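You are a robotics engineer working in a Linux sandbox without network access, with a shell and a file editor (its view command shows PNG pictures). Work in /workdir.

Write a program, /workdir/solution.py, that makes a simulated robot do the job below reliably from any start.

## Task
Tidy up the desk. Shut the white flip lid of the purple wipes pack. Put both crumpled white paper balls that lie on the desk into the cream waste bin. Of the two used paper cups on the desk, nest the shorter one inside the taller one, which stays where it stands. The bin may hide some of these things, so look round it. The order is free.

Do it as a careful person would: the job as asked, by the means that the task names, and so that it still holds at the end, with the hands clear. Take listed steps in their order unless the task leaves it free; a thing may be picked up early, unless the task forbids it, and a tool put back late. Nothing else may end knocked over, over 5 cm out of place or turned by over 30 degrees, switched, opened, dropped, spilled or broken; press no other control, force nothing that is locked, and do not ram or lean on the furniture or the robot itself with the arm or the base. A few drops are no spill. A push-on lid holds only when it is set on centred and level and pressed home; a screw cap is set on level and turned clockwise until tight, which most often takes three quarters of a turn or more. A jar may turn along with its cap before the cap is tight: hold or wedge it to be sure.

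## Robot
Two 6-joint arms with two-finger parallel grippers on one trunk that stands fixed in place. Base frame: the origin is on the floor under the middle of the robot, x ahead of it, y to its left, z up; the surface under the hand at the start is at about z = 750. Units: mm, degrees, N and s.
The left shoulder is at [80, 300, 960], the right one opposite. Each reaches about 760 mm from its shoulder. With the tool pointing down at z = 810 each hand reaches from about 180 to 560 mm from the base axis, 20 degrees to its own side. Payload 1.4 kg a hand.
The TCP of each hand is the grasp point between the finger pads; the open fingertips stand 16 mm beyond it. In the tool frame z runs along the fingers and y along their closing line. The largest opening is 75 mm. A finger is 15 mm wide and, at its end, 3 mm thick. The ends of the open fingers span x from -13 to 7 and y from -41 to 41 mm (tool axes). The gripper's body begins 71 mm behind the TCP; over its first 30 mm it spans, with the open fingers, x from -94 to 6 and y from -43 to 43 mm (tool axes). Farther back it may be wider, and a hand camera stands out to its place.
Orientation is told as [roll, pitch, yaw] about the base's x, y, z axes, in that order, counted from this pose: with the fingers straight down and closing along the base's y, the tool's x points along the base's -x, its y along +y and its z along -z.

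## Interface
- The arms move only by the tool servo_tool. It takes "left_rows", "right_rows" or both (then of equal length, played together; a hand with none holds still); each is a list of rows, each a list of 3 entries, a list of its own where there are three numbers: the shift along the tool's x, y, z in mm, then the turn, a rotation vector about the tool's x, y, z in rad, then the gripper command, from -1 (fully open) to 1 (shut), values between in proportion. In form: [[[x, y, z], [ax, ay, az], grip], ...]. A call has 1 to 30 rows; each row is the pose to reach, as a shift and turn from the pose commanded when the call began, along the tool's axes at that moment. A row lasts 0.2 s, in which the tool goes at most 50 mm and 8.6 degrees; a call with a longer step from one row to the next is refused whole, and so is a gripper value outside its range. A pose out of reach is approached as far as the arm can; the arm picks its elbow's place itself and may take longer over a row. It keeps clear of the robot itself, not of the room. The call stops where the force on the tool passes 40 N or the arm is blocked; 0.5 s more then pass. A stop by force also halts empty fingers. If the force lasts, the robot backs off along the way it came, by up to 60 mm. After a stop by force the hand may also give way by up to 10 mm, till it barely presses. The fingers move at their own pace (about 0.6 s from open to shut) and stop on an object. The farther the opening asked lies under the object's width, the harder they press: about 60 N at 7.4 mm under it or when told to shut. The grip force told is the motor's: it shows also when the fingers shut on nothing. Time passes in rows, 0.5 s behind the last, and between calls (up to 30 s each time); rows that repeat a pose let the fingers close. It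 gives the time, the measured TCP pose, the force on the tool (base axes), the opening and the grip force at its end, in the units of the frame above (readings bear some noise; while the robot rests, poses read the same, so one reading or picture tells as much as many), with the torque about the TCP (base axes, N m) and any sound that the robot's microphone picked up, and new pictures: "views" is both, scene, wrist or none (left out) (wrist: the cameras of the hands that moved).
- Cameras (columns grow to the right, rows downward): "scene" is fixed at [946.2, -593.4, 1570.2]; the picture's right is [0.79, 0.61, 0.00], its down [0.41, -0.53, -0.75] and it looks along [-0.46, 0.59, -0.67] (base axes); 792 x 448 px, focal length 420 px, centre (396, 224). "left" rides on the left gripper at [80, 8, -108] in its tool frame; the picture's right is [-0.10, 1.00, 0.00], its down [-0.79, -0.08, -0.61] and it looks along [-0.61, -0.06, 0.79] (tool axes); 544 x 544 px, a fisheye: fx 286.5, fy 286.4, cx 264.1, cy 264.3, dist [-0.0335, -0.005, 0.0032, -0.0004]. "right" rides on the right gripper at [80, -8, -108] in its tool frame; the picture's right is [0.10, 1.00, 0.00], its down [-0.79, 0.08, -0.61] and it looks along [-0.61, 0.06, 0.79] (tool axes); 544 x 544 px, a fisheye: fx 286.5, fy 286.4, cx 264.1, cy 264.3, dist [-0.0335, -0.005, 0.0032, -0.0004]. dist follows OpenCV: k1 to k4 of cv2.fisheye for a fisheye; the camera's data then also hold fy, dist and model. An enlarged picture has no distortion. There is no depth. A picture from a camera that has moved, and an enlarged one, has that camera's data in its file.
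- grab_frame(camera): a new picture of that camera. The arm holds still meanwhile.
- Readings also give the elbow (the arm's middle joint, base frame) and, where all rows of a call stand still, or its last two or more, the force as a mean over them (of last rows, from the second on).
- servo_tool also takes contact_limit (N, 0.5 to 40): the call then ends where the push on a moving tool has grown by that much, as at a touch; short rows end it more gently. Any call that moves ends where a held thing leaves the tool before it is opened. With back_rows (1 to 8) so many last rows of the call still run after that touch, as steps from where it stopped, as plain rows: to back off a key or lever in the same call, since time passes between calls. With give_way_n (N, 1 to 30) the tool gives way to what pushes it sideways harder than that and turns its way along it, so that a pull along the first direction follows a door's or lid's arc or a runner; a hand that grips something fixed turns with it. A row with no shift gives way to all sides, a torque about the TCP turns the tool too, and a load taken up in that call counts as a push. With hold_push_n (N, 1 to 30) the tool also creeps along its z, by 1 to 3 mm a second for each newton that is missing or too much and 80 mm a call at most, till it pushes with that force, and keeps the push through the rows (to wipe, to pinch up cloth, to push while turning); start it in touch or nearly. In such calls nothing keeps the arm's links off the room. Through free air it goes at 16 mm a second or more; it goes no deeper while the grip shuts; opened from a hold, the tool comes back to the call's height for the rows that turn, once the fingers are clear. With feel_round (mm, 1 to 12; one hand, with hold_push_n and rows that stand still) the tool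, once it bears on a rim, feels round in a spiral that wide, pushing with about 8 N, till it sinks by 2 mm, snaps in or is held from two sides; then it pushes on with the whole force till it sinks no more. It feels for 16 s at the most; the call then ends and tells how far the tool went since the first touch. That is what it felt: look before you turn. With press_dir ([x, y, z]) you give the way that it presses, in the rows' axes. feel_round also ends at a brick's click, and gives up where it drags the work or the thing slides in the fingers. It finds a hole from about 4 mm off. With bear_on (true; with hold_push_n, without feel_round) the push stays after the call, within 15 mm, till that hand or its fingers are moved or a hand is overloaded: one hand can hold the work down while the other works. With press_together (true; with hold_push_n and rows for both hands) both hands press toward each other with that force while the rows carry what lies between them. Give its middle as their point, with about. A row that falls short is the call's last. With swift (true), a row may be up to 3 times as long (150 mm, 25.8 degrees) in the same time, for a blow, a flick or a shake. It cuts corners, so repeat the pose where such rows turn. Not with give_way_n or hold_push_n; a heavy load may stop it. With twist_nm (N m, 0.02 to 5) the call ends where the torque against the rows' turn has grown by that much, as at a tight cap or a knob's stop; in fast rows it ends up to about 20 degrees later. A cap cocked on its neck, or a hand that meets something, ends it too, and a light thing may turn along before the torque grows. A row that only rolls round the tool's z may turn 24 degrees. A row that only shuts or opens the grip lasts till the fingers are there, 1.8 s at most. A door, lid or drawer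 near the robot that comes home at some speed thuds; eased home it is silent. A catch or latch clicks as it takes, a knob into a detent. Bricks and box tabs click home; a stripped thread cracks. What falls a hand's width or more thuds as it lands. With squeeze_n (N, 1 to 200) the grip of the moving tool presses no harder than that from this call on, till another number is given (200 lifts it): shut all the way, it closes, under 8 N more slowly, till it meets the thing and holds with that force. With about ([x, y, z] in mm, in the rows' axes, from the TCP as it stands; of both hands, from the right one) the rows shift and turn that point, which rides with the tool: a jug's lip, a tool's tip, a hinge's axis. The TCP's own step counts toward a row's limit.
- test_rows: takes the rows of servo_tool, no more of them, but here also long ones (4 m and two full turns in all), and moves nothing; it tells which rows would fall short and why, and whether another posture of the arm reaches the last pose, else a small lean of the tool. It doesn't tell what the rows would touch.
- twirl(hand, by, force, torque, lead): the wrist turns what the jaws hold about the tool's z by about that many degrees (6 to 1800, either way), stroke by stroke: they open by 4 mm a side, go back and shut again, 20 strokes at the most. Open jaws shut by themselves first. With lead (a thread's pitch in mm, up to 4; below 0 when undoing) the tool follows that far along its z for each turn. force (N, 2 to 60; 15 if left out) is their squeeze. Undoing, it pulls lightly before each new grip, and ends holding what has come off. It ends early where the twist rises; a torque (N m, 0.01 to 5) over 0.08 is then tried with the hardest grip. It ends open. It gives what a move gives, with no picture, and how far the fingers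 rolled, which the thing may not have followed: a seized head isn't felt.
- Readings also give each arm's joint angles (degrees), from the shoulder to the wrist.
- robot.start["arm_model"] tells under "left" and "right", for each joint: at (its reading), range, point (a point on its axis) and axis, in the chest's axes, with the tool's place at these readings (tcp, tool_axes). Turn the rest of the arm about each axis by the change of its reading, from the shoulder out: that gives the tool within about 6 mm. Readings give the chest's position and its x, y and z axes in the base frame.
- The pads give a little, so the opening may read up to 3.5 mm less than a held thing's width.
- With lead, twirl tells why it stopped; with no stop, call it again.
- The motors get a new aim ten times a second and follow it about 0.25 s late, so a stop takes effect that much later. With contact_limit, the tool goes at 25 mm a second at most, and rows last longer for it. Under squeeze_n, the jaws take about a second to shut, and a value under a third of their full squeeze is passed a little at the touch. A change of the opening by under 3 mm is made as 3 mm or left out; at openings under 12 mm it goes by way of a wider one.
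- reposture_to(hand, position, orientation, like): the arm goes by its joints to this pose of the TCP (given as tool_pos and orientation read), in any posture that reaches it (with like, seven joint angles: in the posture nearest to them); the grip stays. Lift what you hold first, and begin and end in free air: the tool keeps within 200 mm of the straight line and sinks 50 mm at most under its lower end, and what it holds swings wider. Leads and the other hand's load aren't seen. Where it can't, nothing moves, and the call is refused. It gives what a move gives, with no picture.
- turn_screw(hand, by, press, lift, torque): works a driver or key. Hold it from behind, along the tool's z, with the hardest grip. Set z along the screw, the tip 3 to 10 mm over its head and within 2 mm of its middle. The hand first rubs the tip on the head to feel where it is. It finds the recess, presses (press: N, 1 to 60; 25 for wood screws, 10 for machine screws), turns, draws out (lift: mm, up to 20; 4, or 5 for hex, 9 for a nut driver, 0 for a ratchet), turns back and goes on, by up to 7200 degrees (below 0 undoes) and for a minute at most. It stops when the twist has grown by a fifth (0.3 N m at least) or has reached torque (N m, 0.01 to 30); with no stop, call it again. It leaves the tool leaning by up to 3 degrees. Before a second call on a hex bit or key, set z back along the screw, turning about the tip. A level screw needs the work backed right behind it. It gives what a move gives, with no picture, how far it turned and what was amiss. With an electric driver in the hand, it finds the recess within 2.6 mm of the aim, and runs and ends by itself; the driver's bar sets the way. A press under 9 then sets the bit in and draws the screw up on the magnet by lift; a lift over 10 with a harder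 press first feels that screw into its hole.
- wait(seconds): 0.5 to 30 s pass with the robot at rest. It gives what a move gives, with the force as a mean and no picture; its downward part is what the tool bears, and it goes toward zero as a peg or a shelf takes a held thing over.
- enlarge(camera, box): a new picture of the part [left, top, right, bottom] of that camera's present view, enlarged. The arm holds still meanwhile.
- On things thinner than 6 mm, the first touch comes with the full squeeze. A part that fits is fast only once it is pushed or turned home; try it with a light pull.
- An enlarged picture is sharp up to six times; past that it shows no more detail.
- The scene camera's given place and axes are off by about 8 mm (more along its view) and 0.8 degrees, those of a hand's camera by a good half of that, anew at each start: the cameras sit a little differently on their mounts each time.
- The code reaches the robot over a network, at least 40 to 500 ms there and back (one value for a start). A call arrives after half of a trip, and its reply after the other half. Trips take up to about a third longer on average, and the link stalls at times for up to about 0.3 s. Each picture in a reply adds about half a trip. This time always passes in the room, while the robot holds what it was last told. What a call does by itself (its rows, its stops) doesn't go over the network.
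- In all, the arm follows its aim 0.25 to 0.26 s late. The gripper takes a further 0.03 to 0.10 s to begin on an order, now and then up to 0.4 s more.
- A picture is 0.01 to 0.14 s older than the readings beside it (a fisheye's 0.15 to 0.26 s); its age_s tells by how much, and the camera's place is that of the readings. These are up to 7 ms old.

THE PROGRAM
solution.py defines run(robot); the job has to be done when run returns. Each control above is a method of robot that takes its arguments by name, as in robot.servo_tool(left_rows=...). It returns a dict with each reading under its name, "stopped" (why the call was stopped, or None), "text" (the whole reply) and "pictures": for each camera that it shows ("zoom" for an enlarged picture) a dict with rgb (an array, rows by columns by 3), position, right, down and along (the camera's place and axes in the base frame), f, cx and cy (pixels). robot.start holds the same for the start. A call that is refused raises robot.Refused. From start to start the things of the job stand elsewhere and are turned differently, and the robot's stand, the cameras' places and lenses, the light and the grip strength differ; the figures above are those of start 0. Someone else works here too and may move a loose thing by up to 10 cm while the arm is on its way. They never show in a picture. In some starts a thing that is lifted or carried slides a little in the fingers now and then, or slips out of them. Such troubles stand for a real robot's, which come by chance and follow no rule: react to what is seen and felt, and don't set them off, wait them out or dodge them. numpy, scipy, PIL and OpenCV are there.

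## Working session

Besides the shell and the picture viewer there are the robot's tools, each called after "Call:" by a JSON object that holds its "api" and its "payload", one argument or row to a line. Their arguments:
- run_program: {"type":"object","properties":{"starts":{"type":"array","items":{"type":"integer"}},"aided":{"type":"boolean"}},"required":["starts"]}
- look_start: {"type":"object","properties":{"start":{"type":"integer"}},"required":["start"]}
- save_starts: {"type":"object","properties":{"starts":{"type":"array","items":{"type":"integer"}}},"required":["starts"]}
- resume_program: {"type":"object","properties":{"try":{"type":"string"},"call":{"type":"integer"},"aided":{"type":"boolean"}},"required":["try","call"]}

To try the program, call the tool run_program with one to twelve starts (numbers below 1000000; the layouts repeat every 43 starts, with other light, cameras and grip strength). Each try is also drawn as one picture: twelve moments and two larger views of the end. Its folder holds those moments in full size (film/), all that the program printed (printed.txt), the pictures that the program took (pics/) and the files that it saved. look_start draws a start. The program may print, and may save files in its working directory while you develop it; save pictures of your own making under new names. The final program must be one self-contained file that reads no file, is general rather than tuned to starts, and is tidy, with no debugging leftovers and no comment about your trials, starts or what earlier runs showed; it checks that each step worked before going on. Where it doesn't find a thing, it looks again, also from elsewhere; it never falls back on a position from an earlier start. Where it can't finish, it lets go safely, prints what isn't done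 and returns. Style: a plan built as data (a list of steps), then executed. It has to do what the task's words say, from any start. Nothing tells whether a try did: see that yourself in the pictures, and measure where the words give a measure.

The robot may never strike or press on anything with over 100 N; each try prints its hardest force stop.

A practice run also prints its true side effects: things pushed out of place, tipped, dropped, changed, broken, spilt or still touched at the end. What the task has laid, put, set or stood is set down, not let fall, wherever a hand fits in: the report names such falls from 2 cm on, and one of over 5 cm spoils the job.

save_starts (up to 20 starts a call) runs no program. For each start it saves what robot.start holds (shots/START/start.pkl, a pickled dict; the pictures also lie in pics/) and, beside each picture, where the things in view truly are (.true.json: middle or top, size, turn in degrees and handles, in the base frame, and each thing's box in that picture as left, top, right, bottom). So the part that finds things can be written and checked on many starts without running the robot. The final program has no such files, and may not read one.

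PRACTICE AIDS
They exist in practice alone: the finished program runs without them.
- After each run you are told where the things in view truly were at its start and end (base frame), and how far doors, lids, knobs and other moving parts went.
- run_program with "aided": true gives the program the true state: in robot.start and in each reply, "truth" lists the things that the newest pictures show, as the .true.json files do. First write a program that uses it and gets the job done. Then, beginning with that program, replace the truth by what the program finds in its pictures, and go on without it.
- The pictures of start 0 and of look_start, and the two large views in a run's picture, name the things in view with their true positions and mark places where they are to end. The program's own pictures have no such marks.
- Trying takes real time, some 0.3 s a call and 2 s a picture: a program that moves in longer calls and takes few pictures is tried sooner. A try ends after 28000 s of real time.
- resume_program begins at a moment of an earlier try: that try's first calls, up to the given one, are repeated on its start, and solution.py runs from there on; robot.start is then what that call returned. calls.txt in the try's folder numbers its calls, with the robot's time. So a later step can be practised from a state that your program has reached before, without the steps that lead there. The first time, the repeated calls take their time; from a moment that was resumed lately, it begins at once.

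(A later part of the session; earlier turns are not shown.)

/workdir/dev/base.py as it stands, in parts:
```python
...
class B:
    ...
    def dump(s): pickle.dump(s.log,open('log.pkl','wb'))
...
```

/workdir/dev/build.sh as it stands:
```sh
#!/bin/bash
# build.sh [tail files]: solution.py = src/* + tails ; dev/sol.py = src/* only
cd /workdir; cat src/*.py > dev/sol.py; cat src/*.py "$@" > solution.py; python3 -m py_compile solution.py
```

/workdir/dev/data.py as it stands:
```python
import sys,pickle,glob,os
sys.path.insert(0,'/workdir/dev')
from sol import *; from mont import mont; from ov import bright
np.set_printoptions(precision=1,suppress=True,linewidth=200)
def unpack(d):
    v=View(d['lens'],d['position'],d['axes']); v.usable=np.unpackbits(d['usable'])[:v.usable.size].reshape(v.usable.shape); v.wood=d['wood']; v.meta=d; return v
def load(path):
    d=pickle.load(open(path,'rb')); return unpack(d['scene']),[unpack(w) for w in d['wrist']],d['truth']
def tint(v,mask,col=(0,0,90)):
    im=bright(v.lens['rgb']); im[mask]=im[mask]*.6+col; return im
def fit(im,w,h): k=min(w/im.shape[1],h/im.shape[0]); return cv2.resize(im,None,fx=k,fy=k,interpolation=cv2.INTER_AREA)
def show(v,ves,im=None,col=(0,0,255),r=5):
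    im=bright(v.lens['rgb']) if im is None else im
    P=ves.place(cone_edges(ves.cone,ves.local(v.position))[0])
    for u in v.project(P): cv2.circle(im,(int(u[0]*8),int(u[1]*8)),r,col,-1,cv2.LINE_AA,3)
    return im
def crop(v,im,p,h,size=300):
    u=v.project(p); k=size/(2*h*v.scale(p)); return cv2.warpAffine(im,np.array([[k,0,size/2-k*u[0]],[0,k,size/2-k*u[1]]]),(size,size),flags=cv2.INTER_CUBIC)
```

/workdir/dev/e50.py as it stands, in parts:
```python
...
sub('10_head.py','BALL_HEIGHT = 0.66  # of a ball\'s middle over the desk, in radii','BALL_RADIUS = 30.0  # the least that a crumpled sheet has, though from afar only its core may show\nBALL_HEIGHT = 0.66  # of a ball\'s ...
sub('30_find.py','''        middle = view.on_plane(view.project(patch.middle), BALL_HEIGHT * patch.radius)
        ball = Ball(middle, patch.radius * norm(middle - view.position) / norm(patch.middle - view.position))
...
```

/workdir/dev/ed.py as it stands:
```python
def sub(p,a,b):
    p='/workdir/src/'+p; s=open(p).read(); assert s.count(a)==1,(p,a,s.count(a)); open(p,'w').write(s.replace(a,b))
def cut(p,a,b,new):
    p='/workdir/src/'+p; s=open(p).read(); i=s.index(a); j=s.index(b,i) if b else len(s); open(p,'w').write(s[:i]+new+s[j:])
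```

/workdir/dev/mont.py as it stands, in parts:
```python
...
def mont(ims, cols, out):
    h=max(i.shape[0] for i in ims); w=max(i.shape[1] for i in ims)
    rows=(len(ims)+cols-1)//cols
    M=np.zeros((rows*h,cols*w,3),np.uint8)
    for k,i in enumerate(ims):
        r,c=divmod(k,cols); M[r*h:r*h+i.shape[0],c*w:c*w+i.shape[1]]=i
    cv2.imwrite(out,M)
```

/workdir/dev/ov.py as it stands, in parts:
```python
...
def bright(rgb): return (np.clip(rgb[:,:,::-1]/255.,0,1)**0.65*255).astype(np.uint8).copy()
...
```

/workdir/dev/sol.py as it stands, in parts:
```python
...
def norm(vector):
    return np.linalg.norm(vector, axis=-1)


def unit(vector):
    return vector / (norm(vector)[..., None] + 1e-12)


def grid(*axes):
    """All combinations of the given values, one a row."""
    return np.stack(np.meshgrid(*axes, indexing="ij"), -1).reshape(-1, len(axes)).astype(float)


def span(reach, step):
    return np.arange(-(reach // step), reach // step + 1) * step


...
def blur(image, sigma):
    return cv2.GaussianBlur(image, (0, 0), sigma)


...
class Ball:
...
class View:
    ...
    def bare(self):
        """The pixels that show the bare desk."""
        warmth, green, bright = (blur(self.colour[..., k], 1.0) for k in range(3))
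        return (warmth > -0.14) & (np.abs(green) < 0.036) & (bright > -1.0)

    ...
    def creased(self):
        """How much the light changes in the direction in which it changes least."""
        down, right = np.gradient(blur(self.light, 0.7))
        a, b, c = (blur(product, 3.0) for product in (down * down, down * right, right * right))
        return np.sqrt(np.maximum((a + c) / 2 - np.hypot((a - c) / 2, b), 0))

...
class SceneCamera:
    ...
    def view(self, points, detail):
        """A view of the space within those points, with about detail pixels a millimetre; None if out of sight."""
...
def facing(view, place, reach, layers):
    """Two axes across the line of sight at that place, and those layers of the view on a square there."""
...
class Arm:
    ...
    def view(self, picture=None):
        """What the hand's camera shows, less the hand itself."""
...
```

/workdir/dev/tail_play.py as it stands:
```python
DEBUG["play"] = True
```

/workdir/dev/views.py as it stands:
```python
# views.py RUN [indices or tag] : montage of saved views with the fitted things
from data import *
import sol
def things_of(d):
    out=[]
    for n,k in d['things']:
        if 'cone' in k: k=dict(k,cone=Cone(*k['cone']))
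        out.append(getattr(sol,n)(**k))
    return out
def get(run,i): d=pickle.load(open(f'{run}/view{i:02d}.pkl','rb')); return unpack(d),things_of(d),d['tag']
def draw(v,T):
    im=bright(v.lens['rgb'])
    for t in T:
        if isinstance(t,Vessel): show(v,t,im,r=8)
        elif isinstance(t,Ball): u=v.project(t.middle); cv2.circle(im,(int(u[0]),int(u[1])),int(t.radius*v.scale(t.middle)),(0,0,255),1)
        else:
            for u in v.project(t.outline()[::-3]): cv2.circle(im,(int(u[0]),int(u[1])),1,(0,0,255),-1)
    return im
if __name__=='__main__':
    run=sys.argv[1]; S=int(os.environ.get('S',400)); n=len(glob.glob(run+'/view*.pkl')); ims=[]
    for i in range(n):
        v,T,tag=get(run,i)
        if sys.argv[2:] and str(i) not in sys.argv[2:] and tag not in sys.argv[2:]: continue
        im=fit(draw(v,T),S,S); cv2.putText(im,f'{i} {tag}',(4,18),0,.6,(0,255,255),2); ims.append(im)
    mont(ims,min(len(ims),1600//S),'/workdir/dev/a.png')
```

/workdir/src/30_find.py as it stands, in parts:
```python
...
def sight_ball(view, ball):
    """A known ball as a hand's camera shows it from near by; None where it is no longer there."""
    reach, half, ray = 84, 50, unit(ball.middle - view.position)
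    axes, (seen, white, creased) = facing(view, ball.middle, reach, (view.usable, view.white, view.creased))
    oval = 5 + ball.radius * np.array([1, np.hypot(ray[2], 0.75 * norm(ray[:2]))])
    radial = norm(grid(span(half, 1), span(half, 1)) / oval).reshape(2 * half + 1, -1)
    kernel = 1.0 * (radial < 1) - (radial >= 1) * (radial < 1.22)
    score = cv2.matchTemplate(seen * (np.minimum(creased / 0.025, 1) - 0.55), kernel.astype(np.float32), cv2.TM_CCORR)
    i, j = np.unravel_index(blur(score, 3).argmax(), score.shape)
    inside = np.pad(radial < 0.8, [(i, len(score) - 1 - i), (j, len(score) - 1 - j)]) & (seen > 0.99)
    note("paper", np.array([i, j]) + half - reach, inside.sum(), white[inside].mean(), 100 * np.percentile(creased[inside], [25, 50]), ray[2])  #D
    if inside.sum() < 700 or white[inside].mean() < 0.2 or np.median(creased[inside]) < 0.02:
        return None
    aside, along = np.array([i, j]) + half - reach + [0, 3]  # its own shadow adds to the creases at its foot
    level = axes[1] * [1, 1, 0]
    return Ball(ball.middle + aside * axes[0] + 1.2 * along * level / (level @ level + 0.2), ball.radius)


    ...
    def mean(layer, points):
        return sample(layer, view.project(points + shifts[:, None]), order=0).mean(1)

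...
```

```bash
cd /workdir/dev; cat > t73.py <<'EOF'
from views import *
import re
D=[]
for f in sorted(glob.glob('../runs/0[45]*/out.txt')):
    run=os.path.dirname(f); L=open(f).read().split('\n')
    for n,l in enumerate(L):
        m=re.match(r'\[view (\d+) ball\]',l)
        if not m or not os.path.exists(f'{run}/view{int(m[1]):02d}.pkl'): continue
        try: v,T,tag=get(run,int(m[1]))
        except Exception as e: continue
        s=re.match(r'seen \[([^\]]*)\]',L[n+1]); off=np.array(s[1].split(),float) if s else np.zeros(3)
        prior=Ball(T[0].middle-off,T[0].radius)
        ray=unit(prior.middle-v.position)
        axes,lay=facing(v,prior.middle,110,(v.usable,v.white,v.creased,v.bare,*np.moveaxis(v.colour,-1,0),*np.moveaxis(bright(v.lens['rgb']),-1,0)))
        D.append(dict(name=run[8:]+':'+m[1],prior=prior.middle,r=prior.radius,ray=ray,dist=norm(prior.middle-v.position),axes=axes,lay=np.array(lay,np.float16),found=bool(s),off=off))
pickle.dump(D,open('balls.pkl','wb')); print(len(D), np.histogram([d['ray'][2] for d in D],np.arange(-1,0.01,.1))[0])
EOF
python3 t73.py; cat > t74.py <<'EOF'
from data import *
D=pickle.load(open('balls.pkl','rb')); D.sort(key=lambda d:-d['ray'][2])
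def old(d,seen,white,creased,bare,*rest):
    ray=d['ray']; half=50
    oval = 5 + d['r'] * np.array([1, np.hypot(ray[2], 0.75 * norm(ray[:2]))])
    radial = norm(grid(span(half, 1), span(half, 1)) / oval).reshape(2 * half + 1, -1)
    kernel = 1.0 * (radial < 1) - (radial >= 1) * (radial < 1.22)
    score = cv2.matchTemplate(seen * (np.minimum(creased / 0.025, 1) - 0.55), kernel.astype(np.float32), cv2.TM_CCORR)
    return np.array(np.unravel_index(blur(score, 3).argmax(), score.shape))+half-84+[0,3]
def layers(d,shift=(0,0)):
    a,b=26+shift[0],26+shift[1]; return d['lay'][:,a:a+169,b:b+169].astype(np.float32)
def tile(d,fits,mode='rgb',S=160):
    l=layers(d)
    im=np.ascontiguousarray(np.moveaxis(l[7:10],0,-1).clip(0,255).astype(np.uint8)) if mode=='rgb' else np.ascontiguousarray((np.dstack([l[3]*.6,l[1]*.6,np.minimum(l[2]/.04,1)])*l[0][...,None]*255).astype(np.uint8))
    for f,c in zip(fits,[(0,0,255),(0,255,0),(255,128,0)]):
        if f is not None: cv2.circle(im,(int(84+f[1]),int(84+f[0])),int(d['r']),c,1)
    im=cv2.resize(np.ascontiguousarray(np.rot90(im)),(S,S)); cv2.putText(im,'%d'%[x is d for x in D].index(True),(2,12),0,.45,(0,255,255),1); return im
if __name__=='__main__':
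    a,b=map(int,sys.argv[1:3])
    mont([tile(d,[old(d,*layers(d))],m) for d in D[a:b] for m in ('rgb','lay')],12,'a.png')
EOF
python3 t74.py 0 48
```

```text
190 [ 0 83  0  1  6  3 35 46 16  0]
```

View /workdir/dev/a.png

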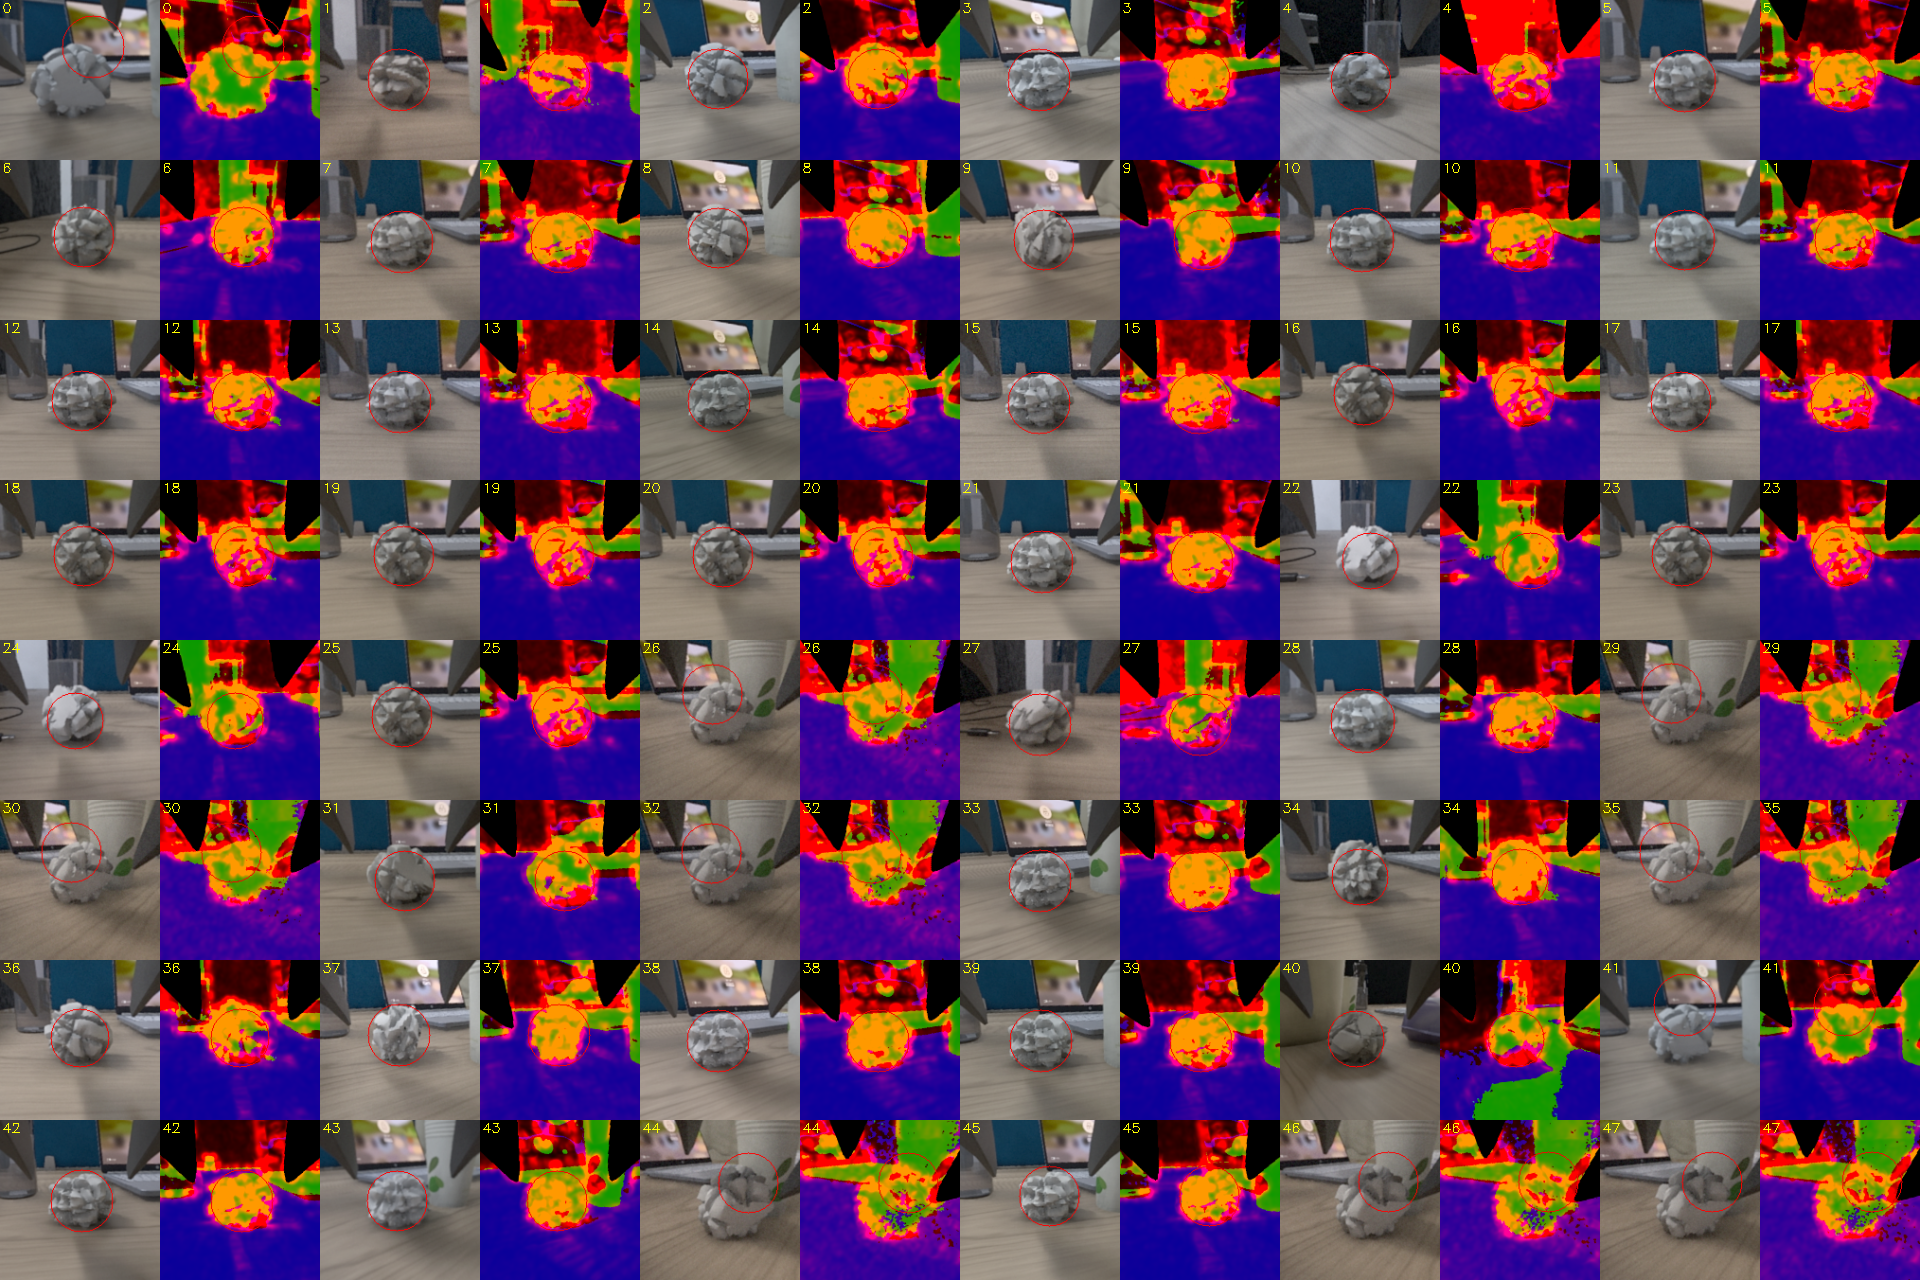

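```bash
cd /workdir/dev; cat > t75.py <<'EOF'
from t74 import *
def make(w=0.5,c=0.5,b=0.3,o=0.55,out=1.0,bias=3,pad=5,low=False):
    def f(d,seen,white,creased,bare,*rest):
        ray=d['ray']; half=50
        oval = pad + d['r'] * np.array([1, np.hypot(ray[2], 0.75 * norm(ray[:2]))])
        radial = norm(grid(span(half, 1), span(half, 1)) / oval).reshape(2 * half + 1, -1)
        kernel = 1.0 * (radial < 1) - out*(radial >= 1) * (radial < 1.22)
        paper=w*white+c*np.minimum(creased/0.025,1)-b*bare-o
        score = cv2.matchTemplate(seen * paper, kernel.astype(np.float32), cv2.TM_CCORR)
        return np.array(np.unravel_index(blur(score, 3).argmax(), score.shape))+half-84+[0,bias]
    return f
bad={0:(-9,-2),26:(-3,3),29:(-3,3),30:(-3,3),32:(-3,3),35:(-3,3),41:(-2,3),44:(-6,-13),46:(-6,-13),47:(-6,-13)}
T=np.array([bad.get(i,old(d,*layers(d))) for i,d in enumerate(D)],float)
if __name__=='__main__':
  for kw in [dict(w=0,c=1,b=0),dict(),dict(b=0),dict(b=.6),dict(w=.35,c=.65,b=0),dict(w=.35,c=.65,b=.2),dict(w=.5,c=.5,b=.3,out=.5),dict(w=.5,c=.5,b=0,out=.5),dict(w=.6,c=.6,b=0,o=.65),dict(w=.5,c=.5,b=.3,pad=2)]:
    f=make(**kw); E=np.array([f(d,*layers(d)) for d in D])-T; g=np.array([d['ray'][2]>-.55 for d in D])
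    print(kw,'graz',np.median(E[g],0),'steep',np.median(E[~g],0),'rms',E[g].std(0),E[~g].std(0),[(int(i),*map(int,E[i])) for i in np.flatnonzero(norm(E-np.median(E[g],0)*g[:,None])>7)])
EOF
python3 t75.py | cut -c1-420
```

```text
{'w': 0, 'c': 1, 'b': 0} graz [0. 0.] steep [0. 0.] rms [6.8 8.7] [0. 0.] [(0, 23, 37), (26, -5, 24), (29, -6, 25), (30, -6, 26), (32, -6, 25), (35, -8, 26), (41, 7, 34), (44, 36, 31), (46, 36, 32), (47, 40, 32)]
{} graz [0. 3.] steep [0. 1.] rms [3.9 6.1] [0.5 0.8] [(0, -2, -7), (1, -6, 15), (16, 2, 15), (18, 2, 17), (19, 1, 16), (20, 2, 17), (22, -5, 10), (23, 2, 16), (24, -4, 11), (25, 3, 18), (27, -1, 13), (29, 5, 8), (30, 4, 9), (31, -4, 13), (32, 4, 9), (35, 4, 9), (36, -8, 14), (44, 19, 31), (46, 18, 31), (47, 15, 29), (48, -15, -1), (68, -6, 10)]
{'b': 0} graz [0. 4.] steep [0. 1.] rms [4.1 6.1] [0.5 0.8] [(0, -2, 18), (2, -1, 11), (16, 1, 13), (18, 1, 15), (19, 1, 15), (20, 1, 15), (22, -5, 12), (23, 2, 15), (24, -5, 13), (25, 3, 16), (27, -2, 14), (30, 4, 10), (31, -4, 14), (34, -3, 12), (36, -8, 14), (44, 21, 32), (46, 19, 32), (47, 18, 31), (48, -14, -1), (68, -6, 10)]
{'b': 0.6} graz [0. 3.] steep [0. 0.] rms [3.8 5.7] [0.5 0.8] [(0, -1, -7), (1, -8, 17), (16, 2, 16), (18, 2, 18), (19, 1, 17), (20, 2, 17), (22, -5, 9), (23, 2, 17), (24, -4, 9), (25, 3, 19), (26, 5, 8), (27, -1, 12), (30, 4, 9), (31, -3, 10), (32, 5, 8), (35, 4, 9), (36, -8, 15), (44, 18, 30), (46, 16, 9), (47, 15, 29), (48, -16, -1), (68, -5, 9)]
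{'w': 0.35, 'c': 0.65, 'b': 0} graz [0. 3.] steep [0. 1.] rms [3.9 6.3] [0.4 0.7] [(0, -3, 20), (2, -2, 11), (16, 0, 13), (18, 0, 14), (19, 0, 14), (20, 0, 15), (22, -5, 12), (23, 0, 14), (24, -4, 12), (25, 2, 16), (27, -1, 13), (30, 4, 10), (31, -4, 13), (34, -3, 10), (35, 3, 10), (36, -8, 15), (44, 22, 32), (46, 18, 32), (47, 17, 32), (48, -14, -1), (68, -5, 9)]
{'w': 0.35, 'c': 0.65, 'b': 0.2} graz [0. 3.] steep [0. 0.] rms [3.7 6.2] [0.4 0.7] [(0, -3, 20), (16, 1, 14), (18, 1, 16), (19, 0, 15), (20, 1, 16), (23, 1, 16), (25, 2, 17), (27, -1, 12), (30, 4, 9), (31, -4, 11), (32, 4, 9), (36, -9, 16), (44, 19, 31), (46, 17, 32), (47, 15, 31), (48, -15, -1), (68, -5, 9)]
{'w': 0.5, 'c': 0.5, 'b': 0.3, 'out': 0.5} graz [0. 5.] steep [0. 1.] rms [4.3 6.3] [0.4 0.9] [(0, 0, 16), (1, -10, 18), (4, -2, 14), (9, 2, 13), (16, 3, 16), (18, 3, 17), (19, 2, 17), (20, 3, 17), (22, -6, 13), (23, 3, 17), (24, -6, 14), (25, 5, 19), (26, 5, 10), (27, -2, 17), (30, 5, 10), (31, -3, 15), (32, 5, 10), (34, -3, 12), (35, 4, 11), (36, -8, 15), (44, 20, 30), (46, 19, 31), (47, 18, 29), (48, -14, -2), (68
{'w': 0.5, 'c': 0.5, 'b': 0, 'out': 0.5} graz [0. 5.] steep [0. 1.] rms [4.1 6. ] [0.4 0.9] [(0, 0, 16), (9, 1, 12), (16, 2, 14), (18, 2, 15), (19, 2, 15), (20, 2, 16), (22, -6, 13), (23, 3, 16), (24, -5, 14), (25, 4, 17), (27, -2, 16), (31, -3, 15), (34, -3, 12), (35, 4, 11), (36, -7, 14), (44, 21, 31), (46, 19, 31), (47, 18, 30), (48, -14, -2), (68, -6, 11)]
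{'w': 0.6, 'c': 0.6, 'b': 0, 'o': 0.65} graz [0. 4.] steep [0. 1.] rms [4.1 6.1] [0.5 0.8] [(0, -2, 18), (2, -1, 11), (16, 1, 13), (18, 1, 15), (19, 1, 15), (20, 1, 15), (22, -5, 12), (23, 2, 15), (24, -5, 13), (25, 3, 16), (27, -2, 14), (30, 4, 10), (31, -4, 14), (34, -3, 12), (36, -8, 14), (44, 21, 32), (46, 19, 32), (47, 18, 31), (48, -14, -1), (68, -6, 10)]
{'w': 0.5, 'c': 0.5, 'b': 0.3, 'pad': 2} graz [-1.  4.] steep [0. 1.] rms [4.2 6.2] [0.6 0.8] [(0, -3, 19), (1, -4, 11), (2, -2, 12), (4, -2, 11), (16, -2, 16), (18, -2, 18), (19, -3, 17), (20, -2, 17), (23, -2, 17), (25, 0, 19), (27, -3, 14), (31, -6, 12), (36, -8, 17), (40, 6, 18), (44, 26, 32), (46, 11, 30), (47, 12, 29), (48, -22, -2), (68, -7, 13)]
```

```bash
cd /workdir/dev; cat > t76.py <<'EOF'
from t75 import *
def make2(w=0.6,k=0.5,o=0.55,pull=0.0,bias=3,pad=5,th=0.012,ring=1.22,outpos=1.0,nw=1.0):
    def f(d,seen,white,creased,bare,*rest):
        ray=d['ray']; half=50
        oval = pad + d['r'] * np.array([1, np.hypot(ray[2], 0.75 * norm(ray[:2]))])
        radial = norm(grid(span(half, 1), span(half, 1)) / oval).reshape(2 * half + 1, -1)
        paper=seen*(np.maximum(np.minimum(creased/0.025,1)*(nw+(1-nw)*white),w*white)-k*bare*(creased<th)-o).astype(np.float32)
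        kin=(radial<1).astype(np.float32); kout=((radial >= 1) * (radial < ring)).astype(np.float32)
        score = cv2.matchTemplate(paper, kin, cv2.TM_CCORR)-cv2.matchTemplate(np.where(paper>0,outpos*paper,paper).astype(np.float32), kout, cv2.TM_CCORR)
        score=blur(score,3)-pull*norm(grid(span(34,1),span(34,1))).reshape(69,69)
        return np.array(np.unravel_index(score.argmax(), score.shape))+half-84+[0,bias]
    return f
def test(f,shifts=((0,0),)):
    g=np.array([d['ray'][2]>-.55 for d in D]); out=[]
    for s in shifts:
        E=np.array([f(d,*layers(d,s))+s for d in D])-T
        out.append(('graz',np.median(E[g],0),'rms',E[g].std(0),E[~g].std(0),[(int(i),*map(int,E[i])) for i in np.flatnonzero(norm(E-np.median(E[g],0)*g[:,None])>7)]))
    return out
if __name__=='__main__':
  for kw in [dict(),dict(k=1),dict(k=2),dict(k=1,w=.8),dict(k=1,w=1),dict(k=2,w=1),dict(k=1,o=.75,w=.8),dict(k=1,outpos=0),dict(k=1,nw=.7),dict(k=1,pull=10),dict(k=1,th=.02),dict(k=2,th=.02,w=.8),dict(k=1,ring=1.35),dict(k=1,ring=1.35,pad=2),dict(k=1,ring=1.35,pad=2,w=.8)]:
    print(kw,*test(make2(**kw))[0])
EOF
python3 t76.py | cut -c1-330
```

```text
{} graz [ 0. -1.] rms [4.6 4.8] [0.5 0.7] [(0, -8, -11), (44, 38, 32), (46, 12, -3), (47, 12, -3), (48, -20, -35)]
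{'k': 1} graz [ 0. -1.] rms [3.  3.7] [0.6 1.1] [(0, -7, -11), (44, 14, -4), (46, 12, -3), (47, 11, -3), (48, -20, -36)]
{'k': 2} graz [ 0. -1.] rms [3.1 3.7] [1.1 2. ] [(0, -6, -11), (44, 15, -5), (46, 12, -4), (47, 11, -4), (48, -21, -36), (111, -8, -10)]
{'k': 1, 'w': 0.8} graz [ 0. -1.] rms [3.1 3.7] [0.6 1.1] [(0, -6, -11), (44, 15, -4), (46, 12, -3), (47, 12, -3), (48, -20, -36)]
{'k': 1, 'w': 1} graz [ 0. -1.] rms [3.2 3.7] [0.6 1. ] [(0, -5, -11), (44, 15, -4), (46, 12, -3), (47, 12, -3), (48, -21, -35)]
{'k': 2, 'w': 1} graz [ 0. -1.] rms [3.1 3.8] [1.1 1.8] [(0, -5, -11), (44, 15, -5), (46, 12, -4), (47, 12, -4), (48, -20, -36), (111, -8, -10)]
{'k': 1, 'o': 0.75, 'w': 0.8} graz [ 0. -1.] rms [3.1 3.7] [0.6 1.1] [(0, -6, -11), (44, 15, -4), (46, 12, -3), (47, 12, -3), (48, -20, -36)]
{'k': 1, 'outpos': 0} graz [0. 0.] rms [3.  4.7] [0.6 1.6] [(0, -7, -10), (44, 11, 31), (46, 12, -2), (47, 12, -3), (48, -21, -34)]
{'k': 1, 'nw': 0.7} graz [0. 0.] rms [3.  4.7] [0.6 0.9] [(0, -6, -10), (44, 12, 31), (46, 11, -2), (47, 11, -3), (48, -22, -34)]
{'k': 1, 'pull': 10} graz [0. 0.] rms [3.  4.6] [0.5 1.4] [(0, 8, -9), (44, 11, 29), (46, 11, -2), (47, 11, -3), (48, -22, -34)]
{'k': 1, 'th': 0.02} graz [0. 0.] rms [3.1 3.6] [0.5 1. ] [(0, -5, -10), (44, 16, -2), (46, 13, 0), (47, 14, -1), (48, -18, -34), (123, 1, -8)]
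{'k': 2, 'th': 0.02, 'w': 0.8} graz [0. 0.] rms [3.1 3.7] [0.6 1.1] [(0, -4, -10), (27, -4, 6), (44, 16, -1), (46, 13, 0), (47, 14, -1), (48, -18, -34), (123, 1, -8)]
{'k': 1, 'ring': 1.35} graz [ 0. -2.] rms [3.  3.8] [0.9 0.9] [(0, -3, -13), (44, 14, -6), (46, 11, -4), (47, 10, -4), (48, -21, -37)]
{'k': 1, 'ring': 1.35, 'pad': 2} graz [ 0. -5.] rms [3.5 4.3] [3.3 3.4] [(0, -8, -16), (44, 13, -9), (46, 9, -8), (47, 8, -7), (48, -23, -40), (101, 0, 5), (103, 0, 3), (104, 0, 3), (110, 0, 9), (111, -11, -12), (124, 1, -7), (133, 1, 8), (141, 5, -7), (165, -17, -2), (167, -15, -2), (174, -14, -2), (177, 4, -10)]
{'k': 1, 'ring': 1.35, 'pad': 2, 'w': 0.8} graz [ 0. -5.] rms [3.5 4.3] [2.8 3.4] [(0, -7, -16), (44, 13, -9), (46, 9, -7), (47, 9, -7), (48, -23, -40), (101, 0, 5), (103, 0, 3), (104, 0, 3), (110, 0, 9), (111, -11, -12), (124, 1, -7), (133, 1, 7), (141, 5, -7), (167, -15, -2), (174, -14, -2), (177, 4, -10)]
```

```bash
cd /workdir/dev; cat > t77.py <<'EOF'
from t76 import *
f=make2(k=1,w=.8,th=.02)
idx=[0,1,4,16,22,24,26,27,31,36,40,41,44,46,48,68,111,123]
print([(i,D[i]['name'],round(D[i]['ray'][2],2)) for i in (0,44,48,111,123)])
mont([tile(D[i],[old(D[i],*layers(D[i])),f(D[i],*layers(D[i]))],m,200) for i in idx for m in ('rgb','lay')],8,'a.png')
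EOF
python3 t77.py
```

```text
[(0, '058_start334025:37', np.float64(-0.15)), (44, '058_start111035:54', np.float64(-0.26)), (48, '058_start111035:59', np.float64(-0.27)), (111, '049_start521236:6', np.float64(-0.82)), (123, '051_start955583:10', np.float64(-0.84))]
```

View /workdir/dev/a.png

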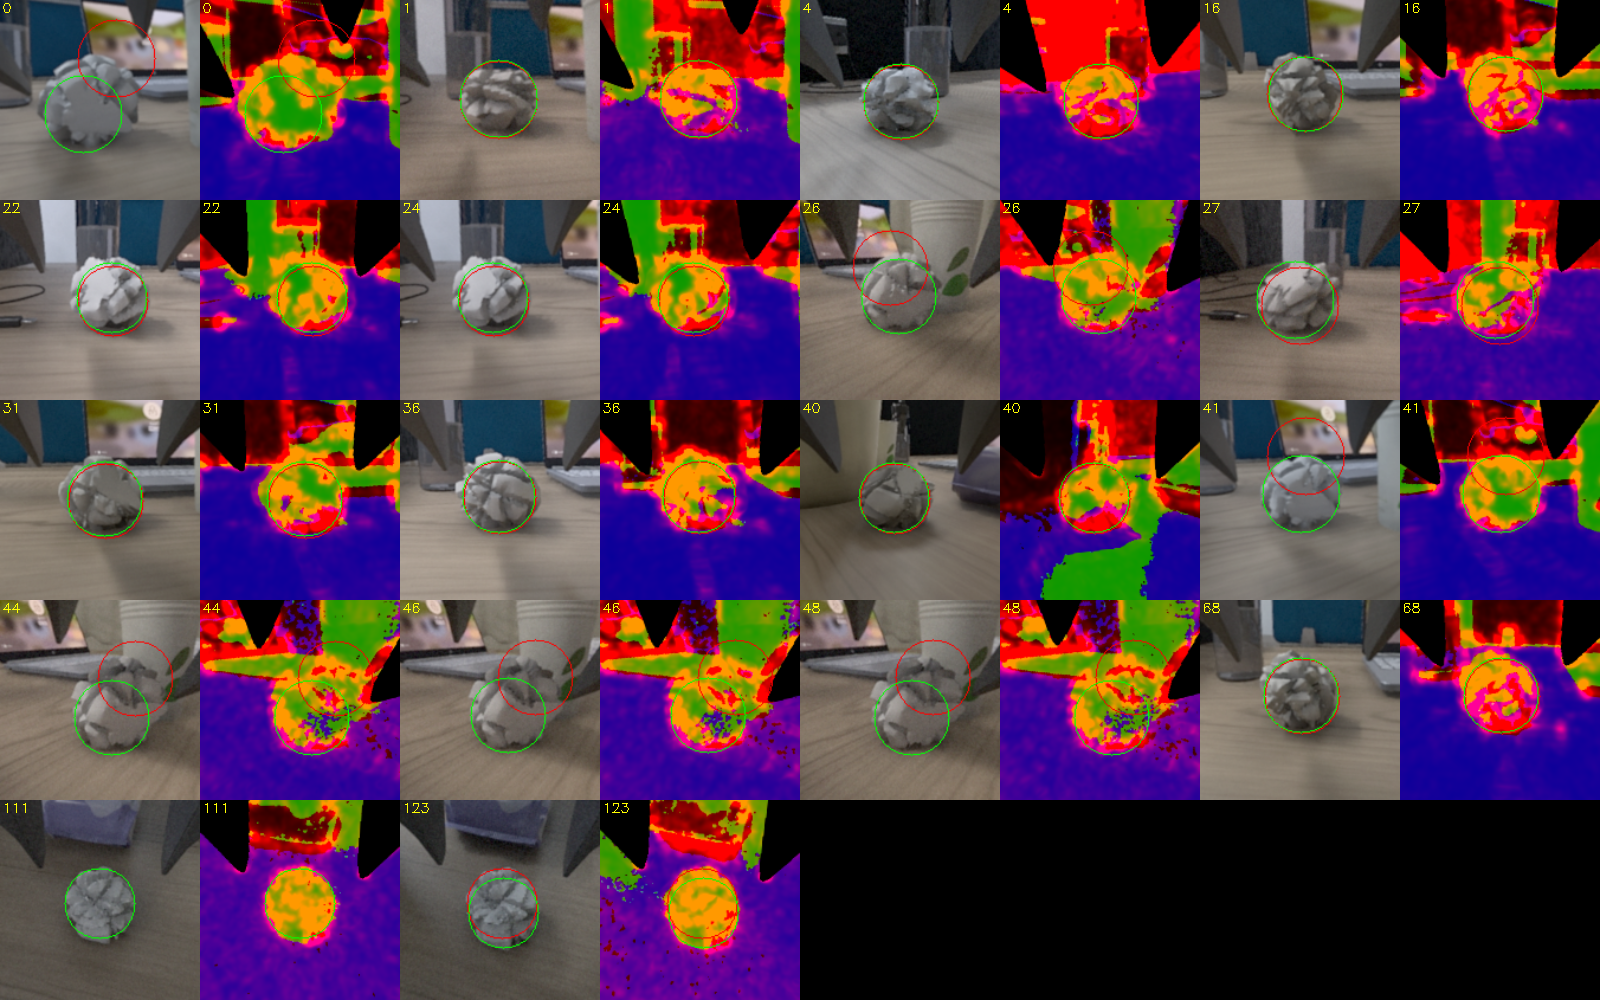

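```bash
cd /workdir/dev; python3 - <<'EOF'
from ed import *
sub('30_find.py','axes, (seen, white, creased) = facing(view, ball.middle, reach, (view.usable, view.white, view.creased))','''axes, (seen, white, bare, creased) = facing(view, ball.middle, reach, (view.usable, view.white, view.bare, view.creased))
    paper = np.maximum(np.minimum(creased / 0.025, 1), 0.8 * white) - bare * (creased < 0.02) - 0.55''')
sub('30_find.py','cv2.matchTemplate(seen * (np.minimum(creased / 0.025, 1) - 0.55), kernel','cv2.matchTemplate(seen * paper, kernel')
sub('30_find.py','np.median(creased[inside]) < 0.02:','np.percentile(creased[inside], 65) < 0.02:')
sub('30_find.py','np.percentile(creased[inside], [25, 50]), ray[2])','np.percentile(creased[inside], [25, 50, 65]), ray[2], bare[inside].mean())')
EOF
cd ..; bash dev/build.sh dev/tail_play.py; cd dev; cat > t78.py <<'EOF'
from views import *
import re
D=pickle.load(open('balls.pkl','rb')); log=[]
sol.note=lambda *w: log.append(w)
P=[];N=[]
for d in D:
    run,i=d['name'].split(':'); v,T,_=get('../runs/'+run,int(i))
    b=sol.sight_ball(v,Ball(d['prior'],d['r'])); w=log[-1]; P.append([w[2],w[3],*w[4],w[6],b is not None,norm(b.middle-d['prior']) if b else -1])
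    for s in (-1,1):
        q=d['prior']+s*100*d['axes'][0]
        try: b=sol.sight_ball(v,Ball(q,d['r']))
        except Exception as e: continue
        w=log[-1]; N.append([w[2],w[3],*w[4],w[6],b is not None,norm(b.middle-d['prior']) if b else -1,d['ray'][2]])
P=np.array(P,float);N=np.array(N,float); np.set_printoptions(precision=2)
print('pos: n white c25 c50 c65 bare ok dist'); print(np.percentile(P,[0,2,10,50,90,98,100],axis=0))
print('neg'); print(np.percentile(N,[0,2,10,50,90,98,100],axis=0)); print(N[:,6].mean(), (N[:,3]>2).mean()); print(N[N[:,6]>0][:25])
EOF
python3 t78.py 2>&1 | grep -v Warn | tail -48
```

```text
pos: n white c25 c50 c65 bare ok dist
[[1963.      0.34    0.39    1.22    2.76    0.      1.      0.  ]
 [2100.88    0.49    1.22    2.39    3.33    0.      1.      0.  ]
 [2285.      0.69    2.49    3.38    3.91    0.      1.      1.  ]
 [2343.      0.95    3.16    4.14    4.77    0.01    1.      2.19]
 [2452.8     0.99    3.77    4.85    5.61    0.18    1.      6.66]
 [2556.08    1.      4.12    5.3     6.1     0.32    1.     20.38]
 [2599.      1.      4.96    6.23    6.88    0.63    1.     40.99]]
neg
[[ 571.      0.      0.17    0.2     0.21    0.      0.     -1.     -0.89]
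 [ 910.88    0.      0.27    0.35    0.39    0.      0.     -1.     -0.88]
 [1139.8     0.      0.37    0.49    0.62    0.      0.     -1.     -0.87]
 [2089.      0.33    0.85    1.33    1.72    0.2     0.     -1.     -0.38]
 [2411.      0.91    1.86    2.83    3.58    1.      1.    120.97   -0.2 ]
 [2463.      0.99    3.5     5.72    6.39    1.      1.    141.37   -0.18]
 [2547.      1.      5.93    7.19    7.97    1.      1.    154.98   -0.15]]
0.2657894736842105 0.2868421052631579
[[2294.      0.53    1.51    2.26    2.76    0.      1.    100.73   -0.2 ]
 [2427.      0.67    1.45    2.36    2.82    0.      1.    119.12   -0.29]
 [2242.      0.7     1.25    2.4     2.82    0.      1.    114.19   -0.32]
 [2404.      0.3     1.22    1.69    2.18    0.44    1.    128.56   -0.37]
 [2441.      0.9     0.32    0.83    2.01    0.      1.    136.8    -0.37]
 [2453.      0.63    1.83    2.3     2.61    0.04    1.    143.61   -0.38]
 [2453.      0.61    1.86    2.34    2.69    0.03    1.    144.14   -0.37]
 [2449.      0.63    1.87    2.5     2.77    0.02    1.    144.85   -0.37]
 [2449.      0.71    0.88    1.65    2.19    0.      1.    154.98   -0.38]
 [2377.      0.84    0.61    1.82    2.21    0.      1.    128.94   -0.43]
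 [2272.      0.69    1.46    2.44    2.96    0.      1.    113.06   -0.34]
 [1658.      0.32    0.96    1.6     2.04    0.22    1.     99.8    -0.32]
 [2407.      0.37    1.27    1.93    2.64    0.19    1.     86.47   -0.21]
 [2181.      0.56    1.46    2.35    3.07    0.01    1.    119.13   -0.23]
 [2427.      0.73    0.39    1.33    2.22    0.05    1.    144.08   -0.29]
 [1868.      0.83    0.38    1.32    2.25    0.1     1.    119.09   -0.53]
 [2256.      0.53    1.22    2.02    2.6     0.04    1.    122.75   -0.19]
 [1959.      0.74    1.11    2.13    2.83    0.03    1.    133.22   -0.24]
 [2026.      0.71    2.43    4.02    4.88    0.28    1.     77.05   -0.86]
 [2341.      0.81    0.83    2.27    2.82    0.      1.    140.38   -0.35]
 [2374.      0.58    1.28    1.94    2.71    0.03    1.    116.18   -0.38]
 [2142.      0.7     1.02    1.8     2.39    0.      1.    115.29   -0.34]
 [ 926.      0.47    1.25    2.33    2.88    0.08    1.    104.75   -0.3 ]
 [2351.      0.82    0.8     1.58    2.33    0.04    1.    128.56   -0.54]
 [1921.      0.7     1.29    2.16    2.96    0.      1.    111.38   -0.22]]
```

```bash
cd /workdir; cat > dev/sumstroke.sh <<'EOF'
#!/bin/bash
cd /workdir/runs; for d in $1_start*; do n=${d##*start}; echo "#### $d layout $((n%43))"; grep -E '^stroke \[|^survey|FAILED|END|^gripped|^seen' $d/out.txt | sed -e 's/array//g' -e "s/('Vessel', ([^)]*))//g" -e "s/('Pack', ([^)]*))//g" -e 's/put the other paper ball into the bin//' | awk '/^survey/{last=$0} /^stroke/{if(!p)print last; p=1} p||/END/' | sed -E 's/stroke \[\(\[[^]]*\]\), (\(\[[^]]*\]\)), (\(\[[^]]*\]\)), \(\[[^]]*\]\)\]/S \1 \2/' | tr -s ' ' | cut -c1-130; done
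EOF
chmod +x dev/sumstroke.sh; python3 -c "
f=lambda k,b:b+(k-b)%43
print([f(9,b) for b in (444000,555000,666000,777000)],f(17,556000),f(30,667000))"
```

```text
[444027, 555010, 666036, 777019] 556007 667003
```

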